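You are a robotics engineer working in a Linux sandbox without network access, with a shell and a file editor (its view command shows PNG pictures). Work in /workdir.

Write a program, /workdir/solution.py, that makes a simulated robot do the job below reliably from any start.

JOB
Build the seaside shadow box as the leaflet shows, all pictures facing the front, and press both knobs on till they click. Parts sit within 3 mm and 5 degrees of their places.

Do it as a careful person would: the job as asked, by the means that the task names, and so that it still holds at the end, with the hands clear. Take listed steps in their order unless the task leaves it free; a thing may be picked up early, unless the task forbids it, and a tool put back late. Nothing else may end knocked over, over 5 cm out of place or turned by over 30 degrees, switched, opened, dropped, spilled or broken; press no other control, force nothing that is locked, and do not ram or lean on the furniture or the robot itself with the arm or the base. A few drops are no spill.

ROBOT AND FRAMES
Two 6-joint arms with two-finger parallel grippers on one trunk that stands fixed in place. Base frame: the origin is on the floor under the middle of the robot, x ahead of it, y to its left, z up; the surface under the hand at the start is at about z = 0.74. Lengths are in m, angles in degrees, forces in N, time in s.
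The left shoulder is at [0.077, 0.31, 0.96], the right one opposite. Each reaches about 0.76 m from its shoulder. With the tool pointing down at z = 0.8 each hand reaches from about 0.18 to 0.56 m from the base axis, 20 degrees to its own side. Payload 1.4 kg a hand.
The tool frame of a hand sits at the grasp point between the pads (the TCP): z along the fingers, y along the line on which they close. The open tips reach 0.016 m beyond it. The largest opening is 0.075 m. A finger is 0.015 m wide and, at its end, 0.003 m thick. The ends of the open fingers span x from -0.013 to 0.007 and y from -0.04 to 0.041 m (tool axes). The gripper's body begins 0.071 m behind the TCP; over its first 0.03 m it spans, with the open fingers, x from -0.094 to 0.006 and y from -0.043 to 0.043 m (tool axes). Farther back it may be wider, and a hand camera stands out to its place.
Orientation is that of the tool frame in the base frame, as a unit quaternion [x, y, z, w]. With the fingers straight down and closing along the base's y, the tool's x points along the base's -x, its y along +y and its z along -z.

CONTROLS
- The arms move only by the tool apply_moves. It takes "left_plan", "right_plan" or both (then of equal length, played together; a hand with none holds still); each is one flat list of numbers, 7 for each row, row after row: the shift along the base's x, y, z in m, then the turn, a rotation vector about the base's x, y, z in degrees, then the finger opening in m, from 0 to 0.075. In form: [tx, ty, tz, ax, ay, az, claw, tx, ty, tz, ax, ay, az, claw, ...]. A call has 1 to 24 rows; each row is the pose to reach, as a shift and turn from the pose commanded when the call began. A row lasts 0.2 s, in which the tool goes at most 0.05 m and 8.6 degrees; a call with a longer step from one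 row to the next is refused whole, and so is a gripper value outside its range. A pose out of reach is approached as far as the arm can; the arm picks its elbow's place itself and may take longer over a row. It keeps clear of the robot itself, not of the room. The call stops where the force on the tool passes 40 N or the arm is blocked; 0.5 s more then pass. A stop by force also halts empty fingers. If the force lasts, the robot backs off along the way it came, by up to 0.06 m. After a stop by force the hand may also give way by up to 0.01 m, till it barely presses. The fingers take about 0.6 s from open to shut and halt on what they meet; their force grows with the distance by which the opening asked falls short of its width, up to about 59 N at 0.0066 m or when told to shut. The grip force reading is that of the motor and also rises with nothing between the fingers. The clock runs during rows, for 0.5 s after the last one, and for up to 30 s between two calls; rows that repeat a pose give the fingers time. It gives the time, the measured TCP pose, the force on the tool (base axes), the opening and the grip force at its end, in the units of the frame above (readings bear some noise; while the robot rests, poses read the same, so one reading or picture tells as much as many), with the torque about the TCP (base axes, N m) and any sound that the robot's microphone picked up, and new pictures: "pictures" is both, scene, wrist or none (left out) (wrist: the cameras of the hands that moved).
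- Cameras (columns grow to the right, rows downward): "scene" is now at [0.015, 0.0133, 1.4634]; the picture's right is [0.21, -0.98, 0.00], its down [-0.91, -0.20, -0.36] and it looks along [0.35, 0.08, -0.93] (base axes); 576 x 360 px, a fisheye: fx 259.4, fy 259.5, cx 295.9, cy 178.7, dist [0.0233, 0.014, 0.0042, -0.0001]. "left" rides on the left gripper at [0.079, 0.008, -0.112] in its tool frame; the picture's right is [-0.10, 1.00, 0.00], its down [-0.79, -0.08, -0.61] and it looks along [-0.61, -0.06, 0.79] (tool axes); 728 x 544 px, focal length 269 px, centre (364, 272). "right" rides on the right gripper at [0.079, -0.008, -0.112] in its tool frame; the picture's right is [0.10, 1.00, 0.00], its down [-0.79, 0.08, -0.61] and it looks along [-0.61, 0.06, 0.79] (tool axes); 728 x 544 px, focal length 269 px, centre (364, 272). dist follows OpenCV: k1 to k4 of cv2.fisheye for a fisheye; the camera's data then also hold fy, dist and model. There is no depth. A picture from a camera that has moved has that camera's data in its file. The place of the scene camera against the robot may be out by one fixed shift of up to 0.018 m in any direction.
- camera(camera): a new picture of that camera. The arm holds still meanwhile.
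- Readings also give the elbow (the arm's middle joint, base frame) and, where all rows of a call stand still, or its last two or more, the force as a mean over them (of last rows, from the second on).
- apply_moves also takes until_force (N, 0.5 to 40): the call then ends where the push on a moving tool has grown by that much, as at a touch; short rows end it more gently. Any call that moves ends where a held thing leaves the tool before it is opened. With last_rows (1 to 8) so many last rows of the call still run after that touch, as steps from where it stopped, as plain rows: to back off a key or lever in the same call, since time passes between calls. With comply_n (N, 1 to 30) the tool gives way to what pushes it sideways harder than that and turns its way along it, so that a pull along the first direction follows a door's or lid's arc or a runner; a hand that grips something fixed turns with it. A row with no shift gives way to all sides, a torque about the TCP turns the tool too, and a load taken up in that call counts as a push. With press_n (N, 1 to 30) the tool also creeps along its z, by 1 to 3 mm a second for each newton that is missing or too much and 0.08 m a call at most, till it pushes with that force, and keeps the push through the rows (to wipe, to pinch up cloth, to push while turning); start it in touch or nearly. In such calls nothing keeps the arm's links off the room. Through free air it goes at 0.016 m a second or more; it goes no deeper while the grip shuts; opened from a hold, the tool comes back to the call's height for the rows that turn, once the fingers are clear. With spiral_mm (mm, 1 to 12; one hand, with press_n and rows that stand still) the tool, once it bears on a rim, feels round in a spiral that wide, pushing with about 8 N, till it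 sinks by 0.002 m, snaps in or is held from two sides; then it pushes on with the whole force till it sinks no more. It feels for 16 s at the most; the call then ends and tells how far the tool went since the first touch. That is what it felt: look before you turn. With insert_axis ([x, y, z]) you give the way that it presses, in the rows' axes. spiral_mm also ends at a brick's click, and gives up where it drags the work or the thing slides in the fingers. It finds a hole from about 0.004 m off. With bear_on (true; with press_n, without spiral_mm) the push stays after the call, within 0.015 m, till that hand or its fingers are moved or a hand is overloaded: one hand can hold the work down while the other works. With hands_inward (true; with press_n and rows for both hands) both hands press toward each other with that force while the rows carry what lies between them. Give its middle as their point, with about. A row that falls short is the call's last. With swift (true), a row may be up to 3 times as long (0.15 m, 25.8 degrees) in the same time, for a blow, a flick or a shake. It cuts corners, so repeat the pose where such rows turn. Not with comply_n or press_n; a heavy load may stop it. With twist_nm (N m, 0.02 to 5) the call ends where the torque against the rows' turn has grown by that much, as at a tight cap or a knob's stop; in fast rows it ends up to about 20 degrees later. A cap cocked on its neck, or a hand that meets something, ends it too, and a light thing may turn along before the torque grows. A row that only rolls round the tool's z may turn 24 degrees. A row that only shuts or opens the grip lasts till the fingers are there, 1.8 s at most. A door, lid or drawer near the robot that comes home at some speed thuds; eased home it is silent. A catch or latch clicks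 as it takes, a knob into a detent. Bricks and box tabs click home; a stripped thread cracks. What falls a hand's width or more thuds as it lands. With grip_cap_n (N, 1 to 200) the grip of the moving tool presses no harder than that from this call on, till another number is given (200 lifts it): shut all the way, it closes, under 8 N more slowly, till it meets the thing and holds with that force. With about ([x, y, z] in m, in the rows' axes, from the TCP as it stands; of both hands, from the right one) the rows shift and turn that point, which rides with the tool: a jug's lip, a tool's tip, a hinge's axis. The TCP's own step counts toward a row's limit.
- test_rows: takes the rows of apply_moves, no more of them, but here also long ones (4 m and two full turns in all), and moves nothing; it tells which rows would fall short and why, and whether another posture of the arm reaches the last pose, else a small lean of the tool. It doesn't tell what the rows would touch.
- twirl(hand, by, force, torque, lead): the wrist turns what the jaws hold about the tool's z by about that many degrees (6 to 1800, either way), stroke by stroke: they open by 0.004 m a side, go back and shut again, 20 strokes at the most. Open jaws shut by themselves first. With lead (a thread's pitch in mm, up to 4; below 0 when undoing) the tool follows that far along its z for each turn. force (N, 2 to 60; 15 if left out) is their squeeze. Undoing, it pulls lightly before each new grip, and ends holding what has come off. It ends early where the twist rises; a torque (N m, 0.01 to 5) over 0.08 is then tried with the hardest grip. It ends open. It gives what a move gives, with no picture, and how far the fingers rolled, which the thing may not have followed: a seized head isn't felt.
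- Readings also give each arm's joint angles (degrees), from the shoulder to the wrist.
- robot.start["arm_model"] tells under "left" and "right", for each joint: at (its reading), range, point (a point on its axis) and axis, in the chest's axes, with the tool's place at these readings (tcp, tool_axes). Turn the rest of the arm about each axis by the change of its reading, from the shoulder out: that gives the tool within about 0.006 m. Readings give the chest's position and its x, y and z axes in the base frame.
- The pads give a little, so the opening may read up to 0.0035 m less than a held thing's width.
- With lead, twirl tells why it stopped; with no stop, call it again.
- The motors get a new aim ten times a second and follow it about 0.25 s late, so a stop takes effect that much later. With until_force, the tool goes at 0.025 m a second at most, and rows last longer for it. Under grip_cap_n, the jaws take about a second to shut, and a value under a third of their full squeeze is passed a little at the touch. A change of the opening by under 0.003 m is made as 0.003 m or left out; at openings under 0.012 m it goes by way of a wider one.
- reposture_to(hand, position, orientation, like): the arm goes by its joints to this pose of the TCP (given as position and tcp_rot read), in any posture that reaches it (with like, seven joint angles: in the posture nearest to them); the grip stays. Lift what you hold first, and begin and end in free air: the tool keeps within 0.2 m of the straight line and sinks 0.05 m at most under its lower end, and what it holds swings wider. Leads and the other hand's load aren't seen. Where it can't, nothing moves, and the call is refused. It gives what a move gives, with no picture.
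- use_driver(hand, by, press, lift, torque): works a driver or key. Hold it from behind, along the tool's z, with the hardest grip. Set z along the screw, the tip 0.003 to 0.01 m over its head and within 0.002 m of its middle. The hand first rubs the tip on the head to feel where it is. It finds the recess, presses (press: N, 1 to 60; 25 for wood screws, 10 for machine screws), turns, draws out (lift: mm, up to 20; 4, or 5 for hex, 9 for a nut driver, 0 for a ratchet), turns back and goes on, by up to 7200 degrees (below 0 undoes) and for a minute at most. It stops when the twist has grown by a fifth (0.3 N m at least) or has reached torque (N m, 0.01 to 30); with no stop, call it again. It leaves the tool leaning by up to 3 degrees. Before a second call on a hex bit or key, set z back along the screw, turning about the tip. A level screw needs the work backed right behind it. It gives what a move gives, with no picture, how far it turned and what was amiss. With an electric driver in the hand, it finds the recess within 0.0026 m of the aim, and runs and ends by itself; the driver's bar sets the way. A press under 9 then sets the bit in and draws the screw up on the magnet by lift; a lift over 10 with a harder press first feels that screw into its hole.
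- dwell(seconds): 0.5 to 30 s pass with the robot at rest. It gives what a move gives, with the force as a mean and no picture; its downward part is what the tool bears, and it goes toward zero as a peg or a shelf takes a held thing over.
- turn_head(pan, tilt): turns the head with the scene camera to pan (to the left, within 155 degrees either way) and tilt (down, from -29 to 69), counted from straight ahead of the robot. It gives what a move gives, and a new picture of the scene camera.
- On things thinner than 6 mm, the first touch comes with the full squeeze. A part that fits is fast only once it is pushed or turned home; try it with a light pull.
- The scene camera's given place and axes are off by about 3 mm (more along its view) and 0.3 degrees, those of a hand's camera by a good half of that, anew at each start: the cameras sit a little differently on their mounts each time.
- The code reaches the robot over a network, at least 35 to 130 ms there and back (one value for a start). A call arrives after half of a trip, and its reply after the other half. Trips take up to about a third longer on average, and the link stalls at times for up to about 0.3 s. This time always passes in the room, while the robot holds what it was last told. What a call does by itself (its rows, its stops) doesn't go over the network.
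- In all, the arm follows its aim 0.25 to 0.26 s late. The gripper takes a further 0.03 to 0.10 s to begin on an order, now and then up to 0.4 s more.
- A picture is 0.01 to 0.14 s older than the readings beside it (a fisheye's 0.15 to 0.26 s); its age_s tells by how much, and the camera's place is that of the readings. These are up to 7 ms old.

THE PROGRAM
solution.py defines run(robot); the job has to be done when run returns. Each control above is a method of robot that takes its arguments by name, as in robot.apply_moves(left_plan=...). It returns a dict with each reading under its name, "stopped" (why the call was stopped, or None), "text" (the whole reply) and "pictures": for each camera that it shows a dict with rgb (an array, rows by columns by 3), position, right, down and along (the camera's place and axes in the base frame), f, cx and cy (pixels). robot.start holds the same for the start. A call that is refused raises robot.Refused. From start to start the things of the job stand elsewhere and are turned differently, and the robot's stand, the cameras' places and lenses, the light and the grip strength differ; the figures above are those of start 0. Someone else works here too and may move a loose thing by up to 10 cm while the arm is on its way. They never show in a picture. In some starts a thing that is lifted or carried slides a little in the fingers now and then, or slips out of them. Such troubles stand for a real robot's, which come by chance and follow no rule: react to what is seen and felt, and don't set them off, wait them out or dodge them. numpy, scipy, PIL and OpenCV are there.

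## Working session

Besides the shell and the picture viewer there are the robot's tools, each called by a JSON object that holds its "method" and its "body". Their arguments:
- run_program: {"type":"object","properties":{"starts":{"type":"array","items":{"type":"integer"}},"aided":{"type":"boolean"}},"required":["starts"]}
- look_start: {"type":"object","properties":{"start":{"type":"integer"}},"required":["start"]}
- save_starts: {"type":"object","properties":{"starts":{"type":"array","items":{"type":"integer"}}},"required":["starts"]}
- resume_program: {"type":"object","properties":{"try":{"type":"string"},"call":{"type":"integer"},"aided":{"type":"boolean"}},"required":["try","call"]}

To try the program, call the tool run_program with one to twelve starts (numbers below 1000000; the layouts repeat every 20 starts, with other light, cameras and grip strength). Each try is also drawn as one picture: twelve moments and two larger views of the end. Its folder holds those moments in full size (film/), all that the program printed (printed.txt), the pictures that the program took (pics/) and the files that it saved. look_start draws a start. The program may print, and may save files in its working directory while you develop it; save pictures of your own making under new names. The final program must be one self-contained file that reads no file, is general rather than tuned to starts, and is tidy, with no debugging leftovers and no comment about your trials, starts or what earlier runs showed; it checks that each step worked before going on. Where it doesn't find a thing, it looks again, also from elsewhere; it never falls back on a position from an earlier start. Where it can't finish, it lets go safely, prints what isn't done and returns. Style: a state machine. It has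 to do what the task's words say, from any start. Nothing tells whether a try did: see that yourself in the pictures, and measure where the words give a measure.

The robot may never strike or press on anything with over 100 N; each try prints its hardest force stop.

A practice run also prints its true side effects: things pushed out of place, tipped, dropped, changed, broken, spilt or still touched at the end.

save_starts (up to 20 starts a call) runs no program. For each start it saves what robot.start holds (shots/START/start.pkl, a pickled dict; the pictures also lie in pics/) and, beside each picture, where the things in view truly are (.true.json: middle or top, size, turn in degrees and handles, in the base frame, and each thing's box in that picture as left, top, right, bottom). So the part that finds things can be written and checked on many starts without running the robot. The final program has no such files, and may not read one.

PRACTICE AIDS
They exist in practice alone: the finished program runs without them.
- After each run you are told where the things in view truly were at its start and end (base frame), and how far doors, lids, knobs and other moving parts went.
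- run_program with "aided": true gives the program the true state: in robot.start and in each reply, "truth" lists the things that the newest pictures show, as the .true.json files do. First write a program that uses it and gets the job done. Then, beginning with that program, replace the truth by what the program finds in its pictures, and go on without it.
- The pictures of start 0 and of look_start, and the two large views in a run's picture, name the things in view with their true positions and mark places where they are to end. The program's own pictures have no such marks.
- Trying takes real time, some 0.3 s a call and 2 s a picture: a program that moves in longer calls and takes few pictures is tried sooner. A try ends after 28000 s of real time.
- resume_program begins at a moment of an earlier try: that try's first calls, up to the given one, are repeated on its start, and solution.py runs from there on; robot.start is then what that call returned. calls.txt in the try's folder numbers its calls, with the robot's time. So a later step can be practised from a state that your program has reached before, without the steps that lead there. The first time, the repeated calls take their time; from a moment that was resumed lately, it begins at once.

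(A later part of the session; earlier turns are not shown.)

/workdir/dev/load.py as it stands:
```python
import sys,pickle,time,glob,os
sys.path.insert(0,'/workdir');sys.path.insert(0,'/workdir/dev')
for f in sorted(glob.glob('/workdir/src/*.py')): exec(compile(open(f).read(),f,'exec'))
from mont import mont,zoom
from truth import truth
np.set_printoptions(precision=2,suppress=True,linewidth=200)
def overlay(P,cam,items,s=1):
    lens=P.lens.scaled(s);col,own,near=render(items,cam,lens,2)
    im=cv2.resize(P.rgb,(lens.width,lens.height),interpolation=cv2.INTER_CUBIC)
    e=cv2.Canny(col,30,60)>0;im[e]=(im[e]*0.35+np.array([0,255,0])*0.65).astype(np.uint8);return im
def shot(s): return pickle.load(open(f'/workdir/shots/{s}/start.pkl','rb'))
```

```bash
cd /workdir && cat src/72_fitting.py src/75_crew.py
```

```text
# ---------------------------------------------------------------------------
# Lowering a held part into a slot or onto pins
# ---------------------------------------------------------------------------
class Fitting:
    """A held part's way down to a seat on a base. It meets the base at the height entry and starts at hover."""
    # Presses, each as newtons down and newtons of sway, for a part that is caught at the mouth or farther in.
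    AT_MOUTH = ((2, 0.6), (2, 1.3), (3, 2.0), (4, 2.4))
    INSIDE = (None, (3, 0.0), (5, 1.0), (8, 1.5), (11, 1.5))
    MOUTH, GIVE = 4.5 * MM, 0.25 * MM

    def __init__(self, arm, part, base, seat, entry, hover):
        self.arm, self.part, self.base, self.seat, self.entry, self.hover = arm, part, base, seat, entry, hover

    def aim(self, height, offset=(0, 0)):
        """The tool's pose that holds the part that high above the seat, and so many mm beside it."""
        return shift(z=height) @ self.base.pose() @ self.seat @ at(*offset) @ inverse(self.part.local)

    def foot(self):
        return self.part.local[:3, 3]

    def errors(self):
        """How far each corner of the part's sole is from its place."""
        return apply(inverse(self.base.pose() @ self.seat) @ self.part.pose(), self.part.sole) - self.part.sole

    def height(self):
        return self.errors()[:, 2].mean()

    def astray(self):
        return np.abs(self.errors()[:, :2]).max()

    def guided(self):
        """Whether a panel is so far down between the posts that it runs in their grooves."""
        return self.entry > 0.05 and self.height() < self.entry - 0.03

    def engaged(self):
        return self.guided() or (self.errors()[:, 2].max() < self.entry - self.MOUTH and self.astray() < 3.5 * MM)

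    def seated(self):
        return self.engaged() and self.height() < self.part.short

    def approach(self):
        """Brings the part to just above the mouth, from below or from above."""
        arm, near = self.arm, self.entry + 6 * MM
        if self.height() < near:
            arm.rise(near - self.errors()[:, 2].min(), pace=0.005)
        else:
            arm.settle(self.aim(self.hover), self.foot(), sigmas((2, 2, 6), 1.5), 3)
            arm.glide([self.aim(near)], pace=0.006)

    def enter(self, offset):
        """Lines the part up finely and sets it into the mouth."""
        self.arm.settle(self.aim(self.entry + 4 * MM, offset), self.foot(), self.part.tolerance, 6)
        self.arm.step_to(self.aim(self.entry - 3 * MM, offset), self.foot(), self.part.tolerance, free=False)

    def lower(self, offset):
        """Lowers the part step by step. Where it catches it is pressed, gently at first, and worked about."""
        lowest, stalls = self.height(), 0
        while lowest > 0.5 * MM and (self.guided() or self.astray() < 5 * MM):
            inside = lowest < self.entry - self.MOUTH
            presses = self.INSIDE[:2 if lowest < self.part.short + 0.5 * MM else None] if inside else self.AT_MOUTH
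            if stalls >= len(presses):
                break
            if presses[stalls]:
                self.arm.push(self.aim(lowest, (0, 0) if inside else offset), self.foot(), *presses[stalls])
                reached = self.height() + self.GIVE * presses[stalls][0]
            else:
                goal = self.aim(lowest - (0.015 if lowest > 0.018 else 0.006))
                self.arm.step_to(goal, self.foot(), self.part.tolerance * (1, 1, 0.4, 1, 1, 1), free=False)
                reached = self.height()
            lowest, stalls = (reached, 0) if reached < lowest - 1.5 * MM else (lowest, stalls + 1)
        self.arm.relax()

    def square(self):
        """Stands a seated plate upright in the play of its socket, by turning it about its foot."""
        beside = self.part.pose()[:3, 3] - (self.base.pose() @ self.seat)[:3, 3]
        self.arm.settle(shift(*beside) @ self.aim(0), self.foot(), sigmas(3, (1.5, 3, 3)), 3, free=False)


# ---------------------------------------------------------------------------
# Both arms together: looking at things, getting to them, taking hold of them
# ---------------------------------------------------------------------------
class Crew:
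    """The arms, the cameras, and what is believed of the things on the table."""

    def __init__(self, robot):
        self.robot, self.belief = robot, Belief()
        self.arms = {side: Arm(robot, self.belief, side) for side in ("left", "right")}
        self.head = self.belief.add(Thing("head camera", None, None, np.eye(4)), sigmas(10, 0.3))
        self.kit = Kit(self.belief)
        self.plan = Planner(self.kit, self.arms)

    def other(self, arm):
        return next(other for other in self.arms.values() if other is not arm)

    def load(self, arm):
        return next((part for part in self.kit.parts if part.parent is arm.tool), None)

    def held(self):
        """The part that is in either hand, if any."""
        return next(filter(None, map(self.load, self.arms.values())), None)

    def free_first(self, arms):
        return sorted(arms, key=lambda arm: self.load(arm) is not None)

    def screens(self):
        return [item for arm in self.arms.values() for item in arm.items() + arm.links()] + [TRUNK]

    def snap(self, arm):
        """A new view from a hand's camera."""
        shot = self.robot.camera(camera=arm.side)["pictures"][arm.side]
        arm.joints.read(camera_pose(shot) @ inverse(arm.mount))
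        return View(self.belief, hand_picture(shot), arm.camera, self.screens)

    def overview(self, pan, tilt):
        """A new view from the scene camera."""
        picture, place = overhead_picture(self.robot.turn_head(pan=pan, tilt=tilt)["pictures"]["scene"])
        self.belief.put(self.head, None, place, sigmas(10, 0.3))
        return View(self.belief, picture, self.head)

    def views(self):
        """Views of the whole table: from the head at several gazes, then from each free hand."""
        for gaze in ((0, 58), (15, 62), (-15, 62), (0, 48)):
            yield self.overview(*gaze)
        for arm in self.arms.values():
            for y in (0.3, 0.05):
                if not self.load(arm) and self.visit(arm, self.plan.overlooks(arm, (0.4, y * arm.outward, TABLE_Z))):
                    yield self.snap(arm)
            self.park(arm)

    def study(self, view, anchor, without=None):
        """Fits the belief to the things that stand on the table, the anchor first. Gives each one's Match."""
        things, unused = self.kit.things(), (without, self.kit.leaflet, self.kit.pane, self.held())
        aside = [thing for thing in things if thing in unused]
        return view.study([anchor] + [thing for thing in things if thing not in (anchor, *aside)], aside)

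    def locate(self, view, anchor, without=None):
        """Studies a hand camera's view. Gives a merit: 0 if the anchor is not in it, over 1 if all matches well.

        If things match poorly, the hand may be farther off than was thought, or the anchor may have been moved.
        """
        before = self.belief.state()
        best = 0, before
        for attempt in range(3):
            self.belief.restore(before)
            if attempt == 1:
                self.belief.loosen(view.camera.parent, sigmas(5, 1.5))
            if attempt == 2 and not self.kit.seek(view, anchor, anchor.pose()[:3, 3], 0.12):
                break
            matches = self.study(view, anchor, without)
            merit = matches[anchor].seen * (matches[anchor].share + overall(matches) - 0.1 * attempt)
            best = max(best, (merit, self.belief.state()), key=by_first)
            if matches[anchor].clear and overall(matches) >= 0.5:
                break
        self.belief.restore(best[1])
        return best[0]

    def look(self, arm, anchor, without=None):
        """A studied view from a hand's camera, and whether the anchor is in it.

        A picture that surprises may show the arm still on its way, so it is taken again at rest.
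        """
        before, expected = self.belief.state(), inverse(arm.pose()) @ anchor.pose()
        view = self.snap(arm)
        merit = self.locate(view, anchor, without)
        if merit < 0.95 or not within(inverse(arm.pose()) @ anchor.pose(), expected, 0.01, 3):
            self.belief.restore(before)
            arm.wait()
            view = self.snap(arm)
            merit = self.locate(view, anchor, without)
        return view, merit > 0

    def spot(self, view, part):
        """Fits one part to a view, and gives its Match. A loose part is searched for if it has been moved."""
        others = [thing for thing in self.kit.things() if thing is not part]
        if part.parent is None:
            self.belief.loosen(part, flat(1.5, 0.1 if part in self.kit.knobs else 1))
            match = view.study([part], others, axis=np.array([0, 0, 1.0]))[part]
            if not match.clear and self.kit.seek(view, part, part.pose()[:3, 3], 0.12):
                match = view.study([part], others)[part]
            return match
        own = view.camera is self.arms[part.side].camera
        if part is self.kit.pane and own:
            return Match()
        if part is self.held() and part.upright:
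            return view.study([part], others, 0)[part] if own else self.spot_held(view, part, others)
        return view.study([part], others, None, (part.parent if part is self.held() else part).pose()[:3, 1])[part]

    def spot_held(self, view, plate, others):
        """Fits a plate in the other hand to a view. If it matches poorly, it may have slid down between the pads."""
        before, axis = self.belief.state(), plate.parent.pose()[:3, 1]
        best = 0, Match(), before
        for slide in (None, 0, 4 * MM, 8 * MM, 12 * MM):
            self.belief.restore(before)
            plate.local = plate.local @ shift(z=-(slide or 0))
            match = view.study([plate], others, None if slide is None else 0, axis)[plate]
            flush = abs(plate.local[1, 1]) > np.cos(np.radians(3.5))
            if match.seen and flush and (match.clear or not slide):
                best = max(best, (match.share - 0.1 * bool(slide), match, self.belief.state()), key=by_first)
            if best[0] > 0.72:
                break
        self.belief.restore(best[2])
        return best[1]

    def fit_lean(self, view, cutout):
        """Fits a cutout in the box to a view. It may stand upright, lean on a wall of its socket, or be wedged in it."""
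        others = [thing for thing in self.kit.things() if thing is not cutout]
        before = self.belief.state()
        best = 0, before
        for angles in ((0, 2.5, -2.5, 5, -5), (8, -8, 11, -11, 14, -14)):
            for angle in angles * (best[0] == 0):
                self.belief.restore(before)
                self.belief.put(cutout, self.kit.box, cutout.seat @ turn("x", angle), IN_SLOT)
                self.belief.loosen(cutout, sigmas((0, 0.1, 0.2), 0) * max(abs(angle) - 5, 0))
                match = view.study([cutout], others, 0)[cutout]
                best = max(best, (match.share * match.clear - 0.03 * (angle != 0), self.belief.state()), key=by_first)
        self.belief.restore(best[1])

    def sight(self, arm, thing):
        """Looks at a thing, or at what it stands in, and makes sure that it is there."""
        base = thing.parent or thing
        if base in self.kit.parts:
            view, _ = self.look(arm, self.kit.nearest(base.pose()[:3, 3]), base)
            found = self.spot(view, base).seen
        else:
            view, found = self.look(arm, base)
        if not found:
            raise Trouble(f"the {thing.name} is not in sight")
        return view

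    def find_fingers(self, arm, view):
        """Fits the camera's place on the hand to the outline of the open fingers."""
        arm.tool.mesh = arm.fingers()
        close_up = View(self.belief, view.picture, arm.camera, lambda: arm.items()[2:])
        return close_up.study([arm.tool], self.kit.things(), doubt=3)[arm.tool].seen

    def reach(self, arm, goal, opening=None):
        """Takes a hand to a pose if there is a way that is clear of the room and of the other arm. Tells whether."""
        part, other = self.load(arm), self.other(arm)
        if within(arm.pose(), goal, 0.001, 0.3) and opening in (None, arm.opening):
            return True
        probes = with_load(part, part.local) if part else hand_probes(max(arm.opening, opening or 0))
        company = other.balls(other.joints.angles)
        room = min(0.04, apart(arm.balls(arm.joints.angles), company) - 0.005)
        if apart(arm.balls(arm.solve(goal)[0]), company) > room:
            for path in itertools.islice(arm.routes(goal, self.plan.obstacles(arm, [part]), probes), 12):
                if all(apart(arm.balls(angles), company) > room for angles in path):
                    arm.drive(path, opening=opening, rest=2)
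                    return True
        return False

    def visit(self, arm, goals):
        """Takes a hand to the first of some poses that it can reach. Tells whether there was one."""
        return any(self.reach(arm, goal) for goal in itertools.islice(goals, 6))

    def parked(self, arm):
        return gap(arm.pose(), arm.berth)[0] < 0.04

    def park(self, *arms):
        """Draws arms back beside their shoulders, where they are out of the way."""
        for arm in self.free_first(arms) * 2:
            if not self.parked(arm):
                self.reach(arm, arm.berth)
        if not all(map(self.parked, arms)):
            raise Trouble("there is no clear way back for the hands")

    def travel(self, arm, goal, opening=None):
        """Takes a hand to a pose; the other arm is parked if it is in the way."""
        if not self.reach(arm, goal, opening):
            self.park(self.other(arm))
            if not self.reach(arm, goal, opening):
                raise Trouble(f"there is no clear way for the {arm.side} hand")

    def creep(self, arm, step, enough):
        """Moves a hand straight up or down, as far as it reaches, till the clearance round it is enough."""
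        part, height = self.load(arm), 0
        probes = with_load(part, part.local) if part else hand_probes(arm.opening)
        obstacles = self.plan.obstacles(arm, [part])
        while abs(height) < 0.3 and not enough(obstacles.clearance(shift(z=height) @ arm.pose(), probes)):
            if arm.solve(shift(z=height + step) @ arm.pose())[1] < 1:
                break
            height += step
        if height:
            arm.rise(height, pace=0.005)

    def back_off(self, arm):
        if not self.parked(arm):
            self.creep(arm, 0.01, lambda clearance: clearance > 0.02)

    def let_go(self, arm):
        if arm.opening == 0:
            arm.jaws(arm.width + 0.012)
        if self.load(arm):
            self.belief.attach(self.load(arm), None)

    def take_hold(self, arm, thing, grip, lift, thickness, opening):
        """Closes the hand on a thing at a grip in its frame. Gives False if the thing has moved away meanwhile."""
        aimed = thing.pose() @ grip
        self.travel(arm, shift(z=lift) @ aimed, opening)
        self.sight(arm, thing)
        if not within(thing.pose() @ grip, aimed, 0.012, 8):
            return False
        aimed, across = thing.pose() @ grip, (opening - thickness) / MM / 9
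        arm.settle(shift(z=lift) @ aimed, PINCH, sigmas((3, across, 6), 1.5), 4)
        arm.glide([shift(z=0.002) @ aimed], pace=0.006)
        if arm.error(aimed, PINCH)[0][2] < -0.011:
            arm.rise(lift)
            raise Trouble(f"the fingers have come down on something by the {thing.name}")
        self.sight(arm, thing)
        if not within(thing.pose() @ grip, aimed, 0.006, 6):
            arm.rise(lift)
            return False
        for higher in (0, 2.5 * MM):
            arm.settle(shift(z=higher) @ thing.pose() @ grip, PINCH, sigmas((1.5, 0.7, 1.5), (1.0, 1.5, 0.7)), 6)
            arm.jaws(0.0)
            if arm.holds(thickness):
                return True
            closed = arm.width
            arm.jaws(opening)
            self.sight(arm, thing)
            if closed < thickness or not within(thing.pose() @ grip, aimed, 0.006, 6):
                break
        raise Trouble(f"the fingers closed to {closed / MM:.1f} mm on the {thing.name}")

    def loosen_in_hand(self, part, mm, degrees):
        """The held part may have slid in the fingers by so much, along and about the tool's axes."""
        self.belief.loosen(part, sigmas(mm, degrees), inverse(part.local) @ shift(*PINCH))

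    def post_watcher(self, fitting):
        """Brings the free hand's camera to where it sees the face of the held plate. Tells whether it does."""
        watcher = self.other(fitting.arm)
        posts = iter(self.plan.lookouts(watcher, fitting.arm, fitting.part, fitting.aim(0)))
        for _ in range(3):
            if self.visit(watcher, posts):
                view, found = self.look(watcher, fitting.base)
                if found and self.spot(view, fitting.part).seen:
                    return True
        return False

    def check(self, fitting, eyes):
        """Looks at a part and its base with the cameras of some arms. Gives the part's Match in each picture."""
        matches = []
        for arm in eyes:
            view, found = self.look(arm, fitting.base, fitting.part)
            if found:
                matches.append(self.spot(view, fitting.part))
        if not matches:
            raise Trouble(f"the {fitting.base.name} is not in sight")
        return matches
```

```bash
cd /workdir && cat src/80_job.py; cat dev/dbg.py
```

```text
# ---------------------------------------------------------------------------
# The job, as a state machine: each state does one step and returns the next
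# ---------------------------------------------------------------------------
class Job(Crew):
    """Builds the parts in, one after the other."""
    PECKS = ((0, 0), (0, 0), (0, 1.2), (0, -1.2), (2, 0), (-2, 0))
    MOST_STATES, MOST_TROUBLES, MOST_LEAN = 60, 5, 3 * MM

    def __init__(self, robot):
        super().__init__(robot)
        self.todo, self.borrowed, self.eyes, self.pinched = list(self.kit.parts), {}, [], []
        self.states = self.troubles = self.misses = self.clicks = self.shifts = 0
        self.part = self.grip = self.lift = self.fitting = self.mover = self.goal = None
        self.stand, self.shaken = np.eye(4), False

    def run(self):
        state = self.survey
        while state is not None:
            self.states += 1
            try:
                state = state()
            except (Trouble, self.robot.Refused) as trouble:
                print(f"Trouble: {trouble}.")
                self.troubles += 1
                state = self.recover if self.troubles <= self.MOST_TROUBLES + 2 else self.give_up

    def spent(self):
        """Whether the present part has taken too many steps, or has given too much trouble."""
        return self.states > self.MOST_STATES or self.troubles > self.MOST_TROUBLES

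    def leaning(self):
        """The cutouts that lean in their sockets."""
        return [part for part in self.kit.cutouts
                if part not in self.todo and part.height * np.radians(tilt(part.local)) > self.MOST_LEAN]

    def survey(self):
        """Finds everything with the scene camera; what stays hidden is sought with the hands' cameras."""
        kit = self.kit
        self.park(*self.arms.values())
        known = [thing for thing in kit.things() if thing.parent is None and thing is not kit.leaflet]
        for view in self.views():
            if known:
                for thing in known:
                    self.belief.loosen(thing, flat(2, 0.1 if thing in kit.knobs else 1))
                matches = self.study(view, known[0])
                kit.unknown += [thing for thing in known if not matches[thing].seen]
                known = []
            kit.seek_unknown(view)
            if not kit.unknown:
                return self.choose if self.plan.homes else self.calibrate
        raise Trouble("not in sight: " + ", ".join(thing.name for thing in kit.unknown))

    def calibrate(self):
        """Each hand looks at its board and at the box, which tells how its joints are off."""
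        boards = self.kit.boards
        for arm in reversed(self.arms.values()):
            self.park(self.other(arm))
            for thing in (boards[arm.side], self.kit.box):
                if self.visit(arm, self.plan.overlooks(arm, thing.pose()[:3, 3])):
                    self.find_fingers(arm, self.sight(arm, thing))
        self.plan.homes = {board: board.pose() for board in boards.values()}
        return self.choose

    def choose(self):
        """Decides what has to be done before the next part can be built in."""
        if self.held():
            part = self.held()
            fits = np.isfinite(self.plan.seat_option(part, part.local, BRUSH)[0])
            return self.put_back if self.spent() or self.misses > 1 else self.carry if fits else self.make_way
        if self.spent():
            return self.give_up
        if not self.todo:
            return self.tidy
        if any(self.pinched.count(part) < 2 for part in self.leaning()):
            return self.straighten
        if self.shifts < 5 and not within(self.kit.box.pose(), self.stand, 0.015, 8):
            return self.arrange
        if self.shaken and self.todo[0] in (self.kit.parts[len(self.kit.cutouts)], self.kit.lid):
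            return self.review
        return self.prepare

    def arrange(self):
        """Sends the box to where all the remaining parts can be built in, unless it stands well enough."""
        box = self.kit.box
        inertia = 3 + 2 * self.shifts + len(self.kit.with_riders(box))
        self.stand, self.mover, self.goal = box.pose(), box, self.plan.box_goal(self.todo, inertia)
        if self.goal is None:
            return self.choose
        self.shifts += 1
        return self.drag

    def prepare(self):
        """Chooses the grip for the next part. Its board is drawn nearer first if it is hard to reach."""
        part = self.part = self.todo[0]
        if np.isinf(self.plan.pick_costs(part, 6.5).min()):
            self.mover, self.goal = part.board, self.plan.board_goal(part.board, self.todo)
            if self.goal is not None:
                return self.drag
            if np.isinf(self.plan.pick_costs(part).min()):
                raise Trouble(f"the {part.name} cannot be reached")
        choice = self.plan.grip_for(part)
        if choice is None:
            return self.make_way
        self.grip, self.lift = choice
        return self.pick

    def make_way(self):
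        """Sends the box to another place, since the next part cannot be built in where it stands."""
        self.mover, self.goal = self.kit.box, self.plan.box_goal(self.todo)
        if self.goal is not None:
            return self.drag
        if self.held():
            return self.put_back
        raise Trouble(f"there is no place for the box at which the {self.todo[0].name} goes in")

    def drag(self):
        """Slides the box or a board over the table toward its goal."""
        thing, belief = self.mover, self.belief
        passengers = [part for part in self.kit.loose() if self.kit.lies_on(thing, part.pose()[:3, 3])]
        if thing is self.kit.box:
            self.shaken = True
        else:
            self.borrowed.setdefault(thing, thing.pose())
        with belief.riding(passengers, thing):
            haul = self.plan.haul(thing, self.plan.track(thing, self.goal))
            if haul is None:
                raise Trouble(f"the {thing.name} cannot be gripped")
            arm, grip, thickness, count = haul
            self.park(self.other(arm))
            if not self.take_hold(arm, thing, grip, 0.035, thickness, thickness + PICK_GAP):
                return self.choose
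            track, held = self.plan.track(thing, self.goal)[:count], inverse(thing.pose()) @ arm.pose()
            try:
                arm.tow(track, held, thing.mesh.footprint())
            finally:
                belief.put(thing, None, levelled(arm.pose() @ inverse(held)), flat(6, 4))
        arm.jaws(thickness + PICK_GAP)
        arm.rise(0.035)
        self.sight(arm, thing)
        return self.choose

    def pick(self):
        """Takes a part and lifts it clear. One that already stands in its seat is only set right."""
        part, kit = self.part, self.kit
        arm, base = self.arms[part.side], part.parent
        opening = self.plan.opening(part, part.pose() @ self.grip, self.lift)
        if not self.take_hold(arm, part, self.grip, self.lift, part.thickness, opening):
            return self.choose
        if base is None:
            part.holder = inverse(part.board.pose()) @ part.pose()
        if base is kit.box:
            seat = min((part.seat @ turned for turned in part.turns), key=lambda T: gap(T, part.local)[1])
            self.fitting, self.eyes = Fitting(arm, part, base, seat, part.entry, self.lift), [arm]
        self.todo, self.misses = [part] + [other for other in self.todo if other is not part], 0
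        self.belief.attach(part, arm.tool)
        self.loosen_in_hand(part, (0.3, 3, 0.3), (3, 0.5, 3))
        centred = sigmas(0.15, (2, 0, 3) if part in kit.knobs else (1, 0, 0.2))
        self.belief.steer(part, inverse(self.grip), inverse(part.local) @ shift(*PINCH), slice(1, 6, 2), centred)
        if base is kit.box:
            return self.insert
        self.clicks = arm.clicks
        arm.rise(part.depth + 0.018, pace=0.004)
        self.belief.loosen(part.board, flat(1, 0.5))
        self.check_grip(arm, part)
        return self.choose

    def check_grip(self, arm, part):
        if not arm.holds(part.thickness):
            raise Trouble(f"the {part.name} has slipped out of the fingers")

    def carry(self):
        """Brings the part above its seat."""
        part = self.held()
        arm = self.arms[part.side]
        _, seat, hover = self.plan.seat_option(part, part.local, BRUSH)
        fitting = self.fitting = Fitting(arm, part, self.kit.box, seat, part.entry, hover)
        heights = np.arange(hover, (PIN_TOP + 14) * MM - seat[2, 3], 0.005)
        fitting.hover = max([z for z in heights if arm.solve(fitting.aim(z))[1] > 4], default=hover)
        if self.hover_over(fitting) and np.isfinite(self.plan.seat_option(part, part.local, BRUSH)[0]):
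            return self.insert
        return self.choose

    def put_back(self):
        """Brings the part above the place from which it was taken."""
        part = self.held()
        self.fitting = Fitting(self.arms[part.side], part, part.board, part.holder, part.depth, part.depth + 0.03)
        return self.insert if self.hover_over(self.fitting) or self.hover_over(self.fitting) else self.give_up

    def hover_over(self, fitting):
        """Takes the part to where its way down starts and sees how it is held. Tells whether that place still holds."""
        arm, part = fitting.arm, fitting.part
        aimed = fitting.aim(fitting.hover)
        self.travel(arm, shift(z=0.004) @ aimed)
        self.check_grip(arm, part)
        self.sight(arm, fitting.base)
        if not within(fitting.aim(fitting.hover), aimed, 0.015, 6):
            return False
        self.loosen_in_hand(part, (1.5, 0.05, 4), (0.3, 4, 0.1))
        self.eyes = [self.other(arm), arm]
        if not (part.upright and self.post_watcher(fitting)):
            self.eyes = [arm]
            self.park(self.other(arm))
            self.check(fitting, self.eyes)
        return within(fitting.aim(fitting.hover), aimed, 0.015, 6)

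    def insert(self):
        """Lines the part up just above its socket, grooves or pins, and lowers it home."""
        fitting = self.fitting
        arm, part = fitting.arm, fitting.part
        for offset in self.PECKS:
            if not fitting.engaged():
                fitting.approach()
                for _ in range(3):
                    arm.settle(fitting.aim(fitting.entry + 5 * MM), fitting.foot(), sigmas((2, 2, 2.5), 1.5), 3)
                    error = fitting.errors()
                    self.check_grip(arm, part)
                    self.check(fitting, self.eyes)
                    if np.abs(fitting.errors() - error).max() < 3 * MM:
                        break
                fitting.enter(offset)
            fitting.lower(offset)
            self.check_grip(arm, part)
            if fitting.guided() and fitting.height() < 0.02:
                return self.release
            self.belief.loosen(fitting.base, flat(1, 0.5))
            self.loosen_in_hand(part, (0.5, 0.1, 0.5), (0.7, 1.5, 0.2))
            self.check(fitting, self.eyes)
            if fitting.seated():
                return self.press if part in self.kit.knobs and fitting.base is self.kit.box else self.release
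        if fitting.engaged():
            return self.release
        self.misses += 1
        raise Trouble(f"the {part.name} does not go in")

    def press(self):
        """Presses the held knob on."""
        self.bear_down(self.fitting.arm.pose(), self.fitting.foot())
        return self.release

    def poke(self):
        """Presses a knob that has not clicked yet with the closed fingertips."""
        arm, knob = self.fitting.arm, self.fitting.part
        hand = pose(matrix=arm.pose()[:3, :3]) @ shift(*-PINCH)

        def above(height):
            return shift(*apply(knob.pose(), (0, 0, knob.height + height))) @ hand

        arm.jaws(0.0)
        for height in (7 * MM, 3 * MM):
            self.check(self.fitting, [arm])
            arm.settle(above(height), PINCH, sigmas(1, 1.5), 4)
        self.bear_down(above(0), PINCH)
        arm.rise(0.02, pace=0.006)
        arm.jaws(knob.thickness + PICK_GAP)
        if arm.clicks == self.clicks:
            raise Trouble(f"the {knob.name} does not click")
        return self.inspect

    def bear_down(self, goal, point):
        """Presses harder and harder until there is a click."""
        arm = self.fitting.arm
        for newtons in (3, 8, 13, 18, 22, 26):
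            if arm.clicks == self.clicks:
                arm.push(goal, point, newtons)
        arm.push(goal, point, 1)
        arm.relax()

    def release(self):
        """Lets go of the part and draws back."""
        fitting = self.fitting
        arm, part, height = fitting.arm, fitting.part, max(fitting.height(), 0)
        lift = max(self.lift, fitting.hover if fitting.entry < 0.02 else 0)
        if part in self.kit.cutouts:
            fitting.square()
        arm.jaws(self.plan.opening(part, arm.pose(), lift))
        self.belief.put(part, fitting.base, shift(z=height / 2) @ fitting.seat,
                        sigmas((0.5, 0.5, 1.5 + height / MM / 2), (1.5, 1, 0.7)))
        self.belief.loosen(fitting.base, flat(1, 0.5))
        self.shaken = True
        arm.rise(lift, pace=0.006)
        return self.inspect

    def inspect(self):
        """Checks that the part sits in its place."""
        fitting, kit = self.fitting, self.kit
        part, matches = fitting.part, self.check(fitting, self.eyes)
        if any(match.missing for match in matches) and not any(match.clear for match in matches):
            self.belief.loosen(part, sigmas((1, 1, 10), (2, 3, 1)))
            matches = self.check(fitting, self.eyes)
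            if not any(match.seen for match in matches):
                raise Trouble(f"the {part.name} is not seen in its place")
        if fitting.base is not kit.box:
            if not part.upright:
                self.belief.attach(part, None)
            return self.choose
        if part in kit.knobs and fitting.arm.clicks == self.clicks and fitting.engaged():
            return self.poke
        lean = np.degrees(rotation_vector(inverse(fitting.seat) @ part.local)[0]) if part in kit.cutouts else 0
        standing = fitting.seat @ turn("x", np.clip(lean, -5, 5))
        if not within(part.local, standing, 2.5 * MM, 4):
            raise Trouble(f"the {part.name} does not sit right")
        self.belief.put(part, kit.box, standing, IN_SLOT)
        self.todo.remove(part)
        self.states = self.troubles = 0
        return self.choose

    def review(self):
        """Looks down into the box to see which cutouts lean in their sockets."""
        arm, box = self.arms[self.todo[0].side], self.kit.box
        self.shaken = False
        self.park(self.other(arm))
        if self.visit(arm, self.plan.overlooks(arm, box.pose()[:3, 3], 0.24, 1.0)):
            view = self.sight(arm, box)
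            for cutout in self.kit.cutouts:
                self.fit_lean(view, cutout)
        return self.choose

    def straighten(self):
        """Chooses a grip with which to stand a leaning cutout upright again, if the fingers can get at it."""
        self.part = min(self.leaning(), key=self.pinched.count)
        self.pinched.append(self.part)
        cost, self.grip, self.lift = min(self.plan.pick_options(self.part, grips=self.part.crowns), key=by_first)
        return self.pick if np.isfinite(cost) else self.choose

    def tidy(self):
        """Pushes back a board that was pulled far from its place, and draws the hands away."""
        for board, home in self.borrowed.items():
            if gap(board.pose(), home)[0] > 0.035:
                self.mover, self.goal = board, home
                return self.drag
        self.park(*self.arms.values())
        print("The shadow box is built, and both knobs have clicked.")
        for part in self.leaning():
            print(f"Not done: the {part.name} still leans in its socket.")

    def recover(self):
        """Gets the hands clear after a step went wrong, so that the table can be looked over anew."""
        for arm in self.arms.values():
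            part = self.load(arm)
            arm.jaws(arm.opening)
            if part and arm.holds(part.thickness):
                if self.fitting and self.fitting.part is part and self.fitting.engaged():
                    return self.give_up if self.spent() else self.insert
            else:
                self.let_go(arm)
                self.kit.unknown += [part] if part else []
            self.back_off(arm)
        return self.choose if self.spent() else self.survey

    def give_up(self):
        """Sets down what is held, draws the hands away, and tells what is not done."""
        for arm in self.free_first(self.arms.values()) * 2:
            with contextlib.suppress(Trouble, self.robot.Refused):
                if self.load(arm):
                    self.creep(arm, -0.005, lambda clearance: clearance < 4 * MM)
                self.let_go(arm)
                self.back_off(arm)
                self.park(arm)
        print("Not done: " + (", ".join(part.name for part in self.todo) or "pushing the board back") + ".")


def run(robot):
    Job(robot).run()


# ---- development logging (not part of the final program) ----
import pickle, time, traceback
np.set_printoptions(precision=1, suppress=True, linewidth=200)
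LOG = open("log.txt", "w"); SNAPS = []; CALLS = [0]; TRUTH = {}; T0 = time.time(); STATES = []
def log(*a):
    LOG.write("%4d %4.0f " % (CALLS[0], time.time() - T0) + " ".join(str(x) for x in a) + "\n"); LOG.flush()
def f3(v, k=1000, n=1): return "(" + " ".join("%.*f" % (n, x * k) for x in v) + ")"
def f6(s): return f3(s[:3]) + f3(np.degrees(s[3:]), 1)
TNAME = {"box": "shadow box frame", "surf": "surf cutout", "beach huts": "beach hut cutout", "boat": "boat cutout", "wave": "wave cutout", "pier": "pier cutout", "lighthouse": "lighthouse cutout", "big wheel": "big wheel cutout", "left side panel": "striped side panel", "right side panel": "striped side panel", "sky": "sky panel", "pane": "clear pane", "front knob": "corner knob", "back knob": "corner knob"}
def vs_truth(thing):
    c = [t for t in TRUTH.get("now", []) if t["name"] == TNAME.get(thing.name, thing.name)]
    if not c: return ""
    k = thing.mesh.packed().corners; p = apply(thing.pose(), (k.min(0) + k.max(0)) / 2)
    t = min(c, key=lambda t: np.linalg.norm(p - t["centre"]))
    return "err" + f3(p - t["centre"], 1000, 0) + " y%.1f t%.0f/%d" % (wrap(heading(thing.pose()) - t["yaw"], 180), tilt(thing.pose()), t["tilt"])
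class Spy:
    def __init__(s, robot): s.r = robot; s.start = robot.start; s.Refused = robot.Refused
    def __getattr__(s, name):
        f = getattr(s.r, name)
        def call(**k):
            rep = f(**k); CALLS[0] += 1
            if "left_contact_force" in rep: TRUTH["reply"] = {k: v for k, v in rep.items() if k != "pictures"}
            if rep.get("pictures") and "truth" in rep: TRUTH["now"] = rep["truth"]
            extra = [l for l in rep.get("text", "").split("\n") if not l.startswith(("left_", "right_", "time", "chest", "head", "left joints", "right joints", "stops so", "taken"))]
            if any(extra): log("   TEXT", extra)
            if rep.get("pictures"): TRUTH["shot"] = {c: {k: v for k, v in p.items() if k != "rgb"} for c, p in rep["pictures"].items()}
            return rep
        return call
def snapshot(job):
    b = job.belief; idx = {id(t): i for i, t in enumerate(b.things)}
    return dict(spread=b.spread.copy(), things=[{k: (idx.get(id(v)) if k == "parent" else v) for k, v in vars(t).items() if k in ("parent", "local", "offsets", "reading", "angles", "places", "slopes")} for t in b.things],
                unknown=[idx[id(t)] for t in job.kit.unknown], eyes=[a.side for a in job.eyes], borrowed={idx[id(t)]: v for t, v in job.borrowed.items()}, holders={idx[id(p)]: p.holder for p in job.kit.parts}, fitting=job.fitting and (job.fitting.arm.side, idx[id(job.fitting.part)], idx[id(job.fitting.base)], job.fitting.seat, job.fitting.entry, job.fitting.hover), todo=[idx[id(t)] for t in job.todo], homes={idx[id(t)]: v for t, v in job.plan.homes.items()},
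                arms={s: {k: v for k, v in vars(a).items() if k in ("mount", "command", "opening", "width", "sag", "friction", "clicks")} for s, a in job.arms.items()},
                job={k: v for k, v in vars(job).items() if isinstance(v, (int, float, tuple, np.ndarray, str)) or v is None}, mover=idx.get(id(job.mover)), part=idx.get(id(job.part)), pinched=[idx[id(t)] for t in job.pinched], call=CALLS[0])
def unsnap(job, s):
    b = job.belief; b.spread = s["spread"].copy()
    for t, v in zip(b.things, s["things"]):
        vars(t).update(v); t.parent = None if v["parent"] is None else b.things[v["parent"]]
    job.eyes = [job.arms[k] for k in s["eyes"]]; job.borrowed = {b.things[i]: v for i, v in s["borrowed"].items()}
    for i, v in s["holders"].items(): b.things[i].holder = v
    f = s["fitting"]
    job.kit.unknown[:] = [b.things[i] for i in s["unknown"]]; job.todo = [b.things[i] for i in s["todo"]]
    job.plan.homes = {b.things[i]: v for i, v in s["homes"].items()}
    for k, a in job.arms.items(): vars(a).update(s["arms"][k])
    vars(job).update(s["job"]); job.mover = None if s["mover"] is None else b.things[s["mover"]]
    job.part = None if s.get("part") is None else b.things[s["part"]]; job.pinched = [b.things[i] for i in s.get("pinched", [])]
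    job.fitting = f and Fitting(job.arms[f[0]], b.things[f[1]], b.things[f[2]], *f[3:])
def wrap_method(cls, name, after=None, before=None):
    f = getattr(cls, name)
    def g(self, *a, **k):
        c = before(self, *a, **k) if before else None
        r = f(self, *a, **k)
        if after: after(self, r, c, *a, **k)
        return r
    g.__name__ = name; setattr(cls, name, g)
JOB = []
def post_snap(job, view, c, *a):
    s = snapshot(job); s.update(shot=TRUTH.get("shot"), steps=[], truth=TRUTH.get("now")); SNAPS.append(s)
wrap_method(Crew, "snap", post_snap); wrap_method(Crew, "overview", post_snap)
def relative(view, t): return inverse(view.camera.parent.pose()) @ t.pose() if view.camera.parent else t.pose()
def who(view): return "look#%d%s" % (len(SNAPS) - 1, list(SNAPS[-1]["shot"])[0][0].upper())
STUDIES = []
wrap_method(Crew, "study", lambda j, m, c, *a, **k: STUDIES.append(m))
def pre_locate(job, view, anchor, without=None):
    STUDIES.clear(); SNAPS[-1]["steps"].append(("locate", anchor.name, without and without.name)); return relative(view, anchor), view.doubt(anchor)
def post_locate(job, r, c, view, t, without=None):
    m = STUDIES[-1]
    log("  " + who(view), t.name, "" if r else "LOST", "/".join("%d:%.2f:%.2f" % (x[t].count, x[t].share, overall(x)) for x in STUDIES), "d%.1f" % c[1], f6(step_of(inverse(c[0]) @ relative(view, t))), vs_truth(t),
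        "BAD:" + ",".join("%s %d:%.2f" % (o.name, x.count, x.share) for o, x in m.items() if x.missing) if any(x.missing for x in m.values()) else "")
wrap_method(Crew, "locate", post_locate, pre_locate)
def pre_spot(job, view, t):
    SNAPS[-1]["steps"].append(("spot", t.name)); return relative(view, t), view.doubt(t)
def state_of(j):
    f = j.fitting
    return f6(step_of(inverse(f.base.pose() @ f.seat) @ f.part.pose())) if f and j.todo and f.part is j.todo[0] else ""
def post_spot(job, m, c, view, t):
    log("    spot", t.name, "%d:%.2f d%.1f" % (m.count, m.share, c[1]), f6(step_of(inverse(c[0]) @ relative(view, t))), vs_truth(t), "=>", state_of(job))
wrap_method(Crew, "spot", post_spot, pre_spot)
wrap_method(Kit, "seek", lambda s, r, c, view, thing, *a: log("  seek", thing.name, r, f3(thing.pose()[:3, 3], 1, 3), "%.0f" % heading(thing.pose()), vs_truth(thing)))
def post_settle(a, r, c, goal, point, *x, **k): log("  settle", CALLS[0] - c[0], c[1], "->", f6(a.error(goal, point)[0]))
wrap_method(Arm, "settle", post_settle, lambda a, goal, point, *x, **k: (CALLS[0], f6(a.error(goal, point)[0])))
def forces(a):
    r = TRUTH["reply"]; return "F" + f3(r.get(a.side + "_mean force", r[a.side + "_contact_force"]), 1) + " T" + f3(r[a.side + "_wrist_torque"], 1, 2)
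wrap_method(Arm, "jaws", lambda a, r, c, *x, **k: log("  jaws %.1f" % (a.width * 1000), f6(step_of(inverse(c) @ a.pose())), forces(a)), lambda a, *x, **k: a.pose())
wrap_method(Arm, "push", lambda a, r, c, g, p, *x: log("   push", x, state_of(JOB[0]), forces(a)))
wrap_method(Arm, "relax", lambda a, r, c: log("   relax", state_of(JOB[0]), forces(a)))
wrap_method(Arm, "glide", lambda a, r, c, poses, **k: log("  glide", f6(a.error(poses[-1], (0, 0, 0))[0]), "w%.1f" % (a.width * 1000), forces(a)))
wrap_method(Arm, "step_to", lambda a, r, c, *x, **k: k.get("free") is False and log("   down", state_of(JOB[0]), forces(a)))
DRIVES = []
wrap_method(Arm, "drive", lambda a, r, c, path, **k: DRIVES.append(dict(side=a.side, start=c[0], goal=path[-1], n=len(path), end=a.joints.angles, cmd=a.chain.solve(a.command)[0], sag=c[1], friction=c[2], free=k.get("free", True))), lambda a, *x, **k: (a.joints.angles, a.sag, a.friction))
wrap_method(Crew, "find_fingers", lambda j, r, c, a, v: log("  fingers", r, f6(step_of(inverse(a.mount) @ a.camera.local))))
wrap_method(Crew, "reach", lambda j, r, c, a, goal, *x: log("  reach", a.side, f3(goal[:3, 3], 1, 3), *([f6(a.error(goal, (0, 0, 0))[0]), "q", f3(a.joints.angles, 1, 0), "off", f3(a.joints.offsets, 1), "w%.1f" % (a.width * 1000)] if r else ["NO WAY"])))
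wrap_method(Fitting, "lower", lambda f, r, c, o: log("  lowered", o, "h%.1f" % (f.height() * 1000)))
def pre_lean(job, view, t):
    SNAPS[-1]["steps"].append(("fit_lean", t.name))
wrap_method(Crew, "fit_lean", lambda j, r, c, v, t: log("    lean", t.name, f6(step_of(inverse(t.seat) @ t.local)), vs_truth(t)), pre_lean)
wrap_method(Arm, "wait", lambda a, r, c: log("  wait"))
wrap_method(Arm, "tow", lambda a, r, c, track, held, sole: log("  towed", f6(step_of(inverse(track[-1]) @ a.pose() @ inverse(held)))))
def pre_state(name):
    def f(j):
        s = snapshot(j); s["state"] = name; STATES.append(s); p = j.todo[0] if j.todo else None; x = ""
        if name == "pick": x = "x%.0f lean%.0f yaw%.0f" % (apply(j.grip, PINCH)[0] * 1000, np.degrees(np.arcsin(j.grip[2, 0])), heading(j.grip))
        if name == "drag": x = "%s %s %.0f -> %s %.0f" % (j.mover.name, f3(j.mover.pose()[:2, 3], 1, 3), heading(j.mover.pose()), f3(j.goal[:2, 3], 1, 3), heading(j.goal))
        if name == "insert": x = "in hand " + f6(step_of(shift(*-PINCH) @ p.local @ j.grip @ shift(*PINCH))) + " eyes %d" % len(j.eyes)
        if name == "pick": p = j.part
        if name not in ("choose", "prepare"): log("STATE", name, p.name if p else "", x)
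        if STOP_AT and (name, p.name if p else "") == STOP_AT: raise KeyboardInterrupt
    return f
STOP_AT = None; RESUME = None
for n in [n for n in "survey calibrate choose arrange prepare make_way drag pick carry put_back insert press poke release inspect review straighten tidy give_up recover".split() if hasattr(Job, n)]:
    wrap_method(Job, n, None, pre_state(n))
_init = Trouble.__init__
def _t(self, *a): _init(self, *a); log("TROUBLE", *a)
Trouble.__init__ = _t
def run(robot):
    spy = Spy(robot)
    if RESUME:
        spy.start = pickle.loads(__import__("base64").b64decode(RESUME))["start"]
        for p in spy.start["pictures"].values(): p["rgb"] = np.zeros((544, 728, 3), np.uint8)
    job = Job(spy); JOB.append(job)
    try:
        if RESUME:
            s = pickle.loads(__import__("base64").b64decode(RESUME)); unsnap(job, s); CALLS[0] = s["call"]
            job.survey = lambda: getattr(job, s["state"])
        job.run()
    except KeyboardInterrupt: pass
    except Exception: log(traceback.format_exc()); print(traceback.format_exc()[-600:])
    finally:
        log("END todo", [p.name for p in job.todo]); print("left:", len(job.todo), "real %.0f s" % (time.time() - T0))
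        pickle.dump(dict(drives=DRIVES, looks=SNAPS, states=STATES, start={k: v for k, v in spy.start.items() if k != "pictures"}), open("snaps.pkl", "wb"))
```

```bash
cd /workdir && (timeout 550 python3 dev/pl.py 0,9,13,17 look > /tmp/pl.txt 2>&1 &) ; timeout 560 python3 dev/mock.py 9 > /tmp/mock9.txt 2>&1; tail -5 /tmp/mock9.txt; cat /tmp/pl.txt | tail -40; grep -E "STATE|TROUBLE|END|Trace" /tmp/mock9/log.txt | cut -c1-110 | tail -70
```

```text
The shadow box is built, and both knobs have clicked.
left: 0 real 165 s
== 0 (0.36,-0.12,119)  ARR5s [box r t16 n37 room32]->(0.33,-0.04,38) ARR2s sur(0,-15,s16,o24/24){M f0.89 d0.30 n8} bea(0,0,s30,o24/12){ f0.95 d0.30 n9} boa(0,-15,s29,o24/18){ f0.87 d0.33 n9} wav(0,0,s29,o24/8){ f0.92 d0.33 n9} pie(-12,0,s32,o24/8){ f0.96 d0.34 n9} lig(0,-15,s32,o24/18){M f0.59 d0.25 n9} big(0,0,s28,o24/24){M f0.96 d0.30 n8} lef(0,-15,s21,o24/24){M f0.72 d0.29 n8} rig(0,-15,s21,o24/24){M f-0.85 d0.24 n9} sky(0,-15,s27,o24/8){M f-0.91 d0.20 n8} pan(0,-15,s28,o24/24){M f-0.92 d0.24 n9} top(0,0,s20,o24/24) fro(0,0,s31,o24/24) bac(0,0,s15,o24/24) 19s
== 9 (0.46,-0.01,-132)  ARR6s [box r t16 n37 room37]->(0.37,0.01,-135) ARR3s sur(0,-30,s22,o24/24){M f-0.84 d0.30 n8} bea(0,0,s27,o24/12){M f-0.84 d0.30 n8} boa(0,0,s32,o24/24){ f-0.93 d0.27 n9} wav(0,0,s28,o24/8){M f-0.93 d0.30 n8} pie(-12,0,s25,o24/8){M f-0.69 d0.25 n9} lig(0,0,s24,o24/12){M f-0.84 d0.30 n8} big(0,0,s16,o24/24){M f-0.83 d0.30 n9} lef(0,-15,s21,o24/24){M f0.89 d0.24 n9} rig(0,-15,s22,o24/24){M f-0.89 d0.24 n8} sky(0,-15,s20,o24/8){M f0.86 d0.20 n8} pan(0,-15,s20,o24/24){M f0.86 d0.20 n8} top(0,-15,s34,o24/24) fro(0,15,s12,o24/24) bac(0,0,s26,o24/24) 23s
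== 13 (0.45,0.07,-158)  ARR5s [box l t16 n37 room28]->(0.33,0.04,-180) ARR2s sur(0,-30,s45,o24/24){M f-0.94 d0.25 n8} bea(0,-15,s51,o24/12){M f-0.98 d0.25 n8} boa(0,0,s40,o24/24){M f-0.92 d0.24 n9} wav(0,0,s36,o24/8){ f-0.87 d0.23 n9} pie(-12,-15,s44,o24/12){M f-0.97 d0.25 n8} lig(0,0,s34,o24/24){M f-0.92 d0.24 n9} big(0,0,s22,o24/24){ f-0.88 d0.23 n9} lef(0,-15,s13,o24/24){M f0.88 d0.29 n9} rig(0,-15,s28,o24/24){M f0.49 d0.30 n8} sky(0,-15,s22,o24/8){M f0.86 d0.20 n8} pan(0,-30,s21,o24/24){M f0.96 d0.20 n8} top(0,0,s13,o24/24) fro(0,15,s10,o24/24) bac(0,0,s29,o24/24) 21s
== 17 (0.46,-0.07,-120)  ARR6s [box r t16 n37 room20]->(0.34,-0.06,-120) ARR2s sur(0,-15,s32,o24/24){M f-0.84 d0.30 n8} bea(0,-15,s39,o24/12){M f-0.84 d0.30 n8} boa(0,-15,s36,o24/18){M f-0.68 d0.30 n8} wav(0,0,s12,o24/8){M f-0.69 d0.25 n9} pie(-12,0,s22,o24/12){M f0.68 d0.30 n8} lig(0,-15,s22,o24/18){M f0.55 d0.36 n8} big(0,0,s12,o24/24){M f0.85 d0.30 n9} lef(0,-15,s22,o24/24){M f0.89 d0.24 n9} rig(0,-30,s35,o24/24){M f-0.92 d0.24 n8} sky(0,-15,s25,o24/8){M f0.86 d0.20 n8} pan(0,0,s9,o24/24){M f0.95 d0.25 n8} top(0,0,s21,o24/24) fro(0,0,s19,o24/24) bac(0,0,s29,o24/24) 23s
 287   80 STATE inspect pier 
 289   81 STATE pick lighthouse x0 lean0 yaw180
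 297   82 STATE carry lighthouse 
 304   85 STATE insert lighthouse in hand (-0.1 -0.0 -0.2)(0.1 -0.2 0.0) eyes 2
 335   89 STATE release lighthouse 
 337   89 STATE inspect lighthouse 
 339   90 STATE pick big wheel x0 lean0 yaw-0
 349   91 STATE carry big wheel 
 353   93 STATE insert big wheel in hand (-0.4 0.0 0.8)(-0.2 -0.0 -0.0) eyes 2
 382   96 STATE release big wheel 
 384   96 STATE inspect big wheel 
 388   98 STATE straighten left side panel 
 388   98 STATE pick big wheel x0 lean0 yaw-0
 393   99 STATE insert big wheel in hand (-0.4 -0.0 0.8)(0.0 -0.1 -0.0) eyes 1
 395   99 STATE release big wheel 
 398   99 STATE inspect big wheel 
 399  100 STATE review left side panel 
 404  102 STATE straighten left side panel 
 404  102 STATE pick beach huts x0 lean0 yaw180
 411  103 STATE insert beach huts in hand (0.3 0.0 0.4)(0.0 -0.0 -0.0) eyes 1
 413  104 STATE release beach huts 
 416  104 STATE inspect beach huts 
 417  104 STATE straighten left side panel 
 417  104 STATE pick pier x-12 lean0 yaw-0
 424  105 STATE insert pier in hand (0.1 -0.0 0.4)(0.0 0.1 -0.0) eyes 1
 426  106 STATE release pier 
 429  106 STATE inspect pier 
 430  106 STATE review left side panel 
 433  109 STATE pick left side panel x0 lean-15 yaw180
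 440  110 STATE carry left side panel 
 446  112 STATE insert left side panel in hand (-0.1 0.0 0.1)(-0.2 -0.2 -0.0) eyes 2
 507  120 STATE release left side panel 
 509  120 STATE inspect left side panel 
 511  121 STATE pick right side panel x0 lean-15 yaw-0
 524  121 STATE carry right side panel 
 531  123 STATE insert right side panel in hand (-0.6 -0.1 -1.9)(0.4 -0.1 -0.1) eyes 2
 606  132 STATE release right side panel 
 608  132 STATE inspect right side panel 
 610  133 STATE pick sky x0 lean-15 yaw-0
 617  134 STATE carry sky 
 625  136 STATE insert sky in hand (1.1 -0.0 0.2)(0.3 0.1 -0.0) eyes 2
 658  139 STATE release sky 
 660  139 STATE inspect sky 
 662  140 STATE pick pane x0 lean-15 yaw-0
 675  141 STATE carry pane 
 683  143 STATE insert pane in hand (-0.5 0.1 -2.2)(0.8 -0.2 -0.2) eyes 2
 726  148 STATE release pane 
 728  148 STATE inspect pane 
 730  149 STATE review top frame 
 736  152 STATE pick top frame x0 lean-15 yaw180
 744  153 STATE carry top frame 
 748  154 STATE insert top frame in hand (0.6 0.0 0.1)(-0.1 0.1 0.0) eyes 1
 768  156 STATE release top frame 
 770  156 STATE inspect top frame 
 771  157 STATE pick front knob x0 lean15 yaw-120
 780  158 STATE carry front knob 
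 785  159 STATE insert front knob in hand (0.2 -0.1 -0.5)(-0.1 0.1 -0.7) eyes 1
 798  160 STATE press front knob 
 801  160 STATE release front knob 
 803  160 STATE inspect front knob 
 804  161 STATE pick back knob x0 lean0 yaw-120
 814  162 STATE carry back knob 
 818  163 STATE insert back knob in hand (0.4 -0.1 -1.3)(-0.2 -0.4 -0.4) eyes 1
 825  164 STATE press back knob 
 833  164 STATE release back knob 
 835  164 STATE inspect back knob 
 836  164 STATE poke back knob 
 848  165 STATE inspect back knob 
 849  165 STATE tidy  
 851  165 END todo []
```

```bash
cd /workdir && cat dev/mkres.py; cat /tmp/rel.py; grep -n "STATE" runs/024_start13/log.txt | sed -n 25,60p; ls runs/024_start13
```

```text
"""usage: mkres.py RUN CALL [STATE] : writes /tmp/res.py that resumes from the state logged at that call"""
import sys,pickle,glob,base64,json
d=glob.glob(f'/workdir/runs/*{sys.argv[1]}')[-1];S=pickle.load(open(d+'/snaps.pkl','rb'))
s=[s for s in S['states'] if s['call']==int(sys.argv[2])];print([x['state'] for x in s]);s=s[-1]
if len(sys.argv)>3: s['state']=sys.argv[3]
s['start']=dict(S['start'],pictures={c:json.load(open(f'{d}/pics/000_{c}.json')) for c in('left','right')})
open('/tmp/res.py','w').write('RESUME = %r\n'%base64.b64encode(pickle.dumps(s)).decode())
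import glob,re
for d in sorted(glob.glob('runs/0[12][0-9]_start*')):
    if int(d[5:8])<16: continue
    try: L=open(d+'/log.txt').read().split('\n')
    except: continue
    for i,l in enumerate(L):
        m=re.search('STATE release (lighthouse|big wheel)',l)
        if m:
            name=m.group(1)
            pre=[x for x in L[i-6:i] if 'spot' in x][-1:]
            rel=[x for x in L[i-9:i] if 'relax' in x][-1:]
            jaws=[x for x in L[i:i+5] if 'jaws' in x][:1]
            st=[x for x in L[i:i+3] if 'settle' in x][:1]
            post=[x for x in L[i:i+12] if 'spot '+name in x][-1:]
            g=lambda xs,p: (re.search(p,xs[0]).group(1) if xs and re.search(p,xs[0]) else '-')
            print(d[5:].ljust(12),name[:5],'pre',g(pre,r'(t\d+/\d+)'),g(pre,r'=> (.*)').ljust(34),'sq',g(st,r'settle (\d)'),g(rel,r'(F\(.*)').ljust(36),g(jaws,r'jaws (.*?) F').ljust(42),'post',g(post,r'(t\d+/\d+)'),g(post,r'=> \(.*?\)\((\S+)'))
221: 162  458 STATE inspect wave 
226: 164  460 STATE pick pier x-12 lean0 yaw180
235: 172  477 STATE carry pier 
241: 177  498 STATE insert pier in hand (-0.6 -0.0 -0.3)(0.5 -0.1 -0.1) eyes 2
259: 191  531 STATE release pier 
263: 193  538 STATE inspect pier 
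268: 195  540 STATE pick lighthouse x0 lean0 yaw180
277: 203  556 STATE carry lighthouse 
285: 210  587 STATE insert lighthouse in hand (-0.9 0.0 -0.4)(0.5 -0.3 -0.0) eyes 2
304: 227  622 STATE release lighthouse 
308: 229  629 STATE inspect lighthouse 
313: 231  632 STATE pick big wheel x0 lean-15 yaw180
322: 242  650 STATE carry big wheel 
328: 246  663 STATE insert big wheel in hand (0.5 -0.0 0.1)(-0.1 0.7 -0.1) eyes 2
346: 259  695 STATE release big wheel 
350: 261  699 STATE inspect big wheel 
355: 263  702 STATE review left side panel 
366: 267  712 STATE pick left side panel x0 lean0 yaw-0
375: 279  742 STATE carry left side panel 
381: 287  780 STATE insert left side panel in hand (0.7 -0.0 6.1)(0.0 -1.6 0.0) eyes 2
410: 308  839 STATE release left side panel 
413: 310  844 STATE inspect left side panel 
418: 312  847 STATE pick right side panel x0 lean-15 yaw-0
427: 321  863 STATE carry right side panel 
435: 331  917 STATE insert right side panel in hand (0.2 -0.1 0.2)(-0.2 -0.1 -0.0) eyes 2
459: 347  955 STATE release right side panel 
462: 349  959 STATE inspect right side panel 
467: 351  963 STATE make_way sky 
468: 351  964 STATE drag sky box (0.320 0.055) -91 -> (0.305 0.058) -90
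491: 371 1027 STATE make_way sky 
492: 371 1028 STATE drag sky box (0.307 0.058) -90 -> (0.305 0.058) -90
514: 390 1083 STATE make_way sky 
515: 390 1085 STATE drag sky box (0.306 0.058) -90 -> (0.305 0.058) -90
537: 407 1132 STATE make_way sky 
538: 407 1133 STATE drag sky box (0.306 0.058) -90 -> (0.305 0.058) -90
560: 426 1182 STATE make_way sky 
calls.txt
film
film.png
log.txt
pics
printed.txt
snaps.pkl
solution.py
```

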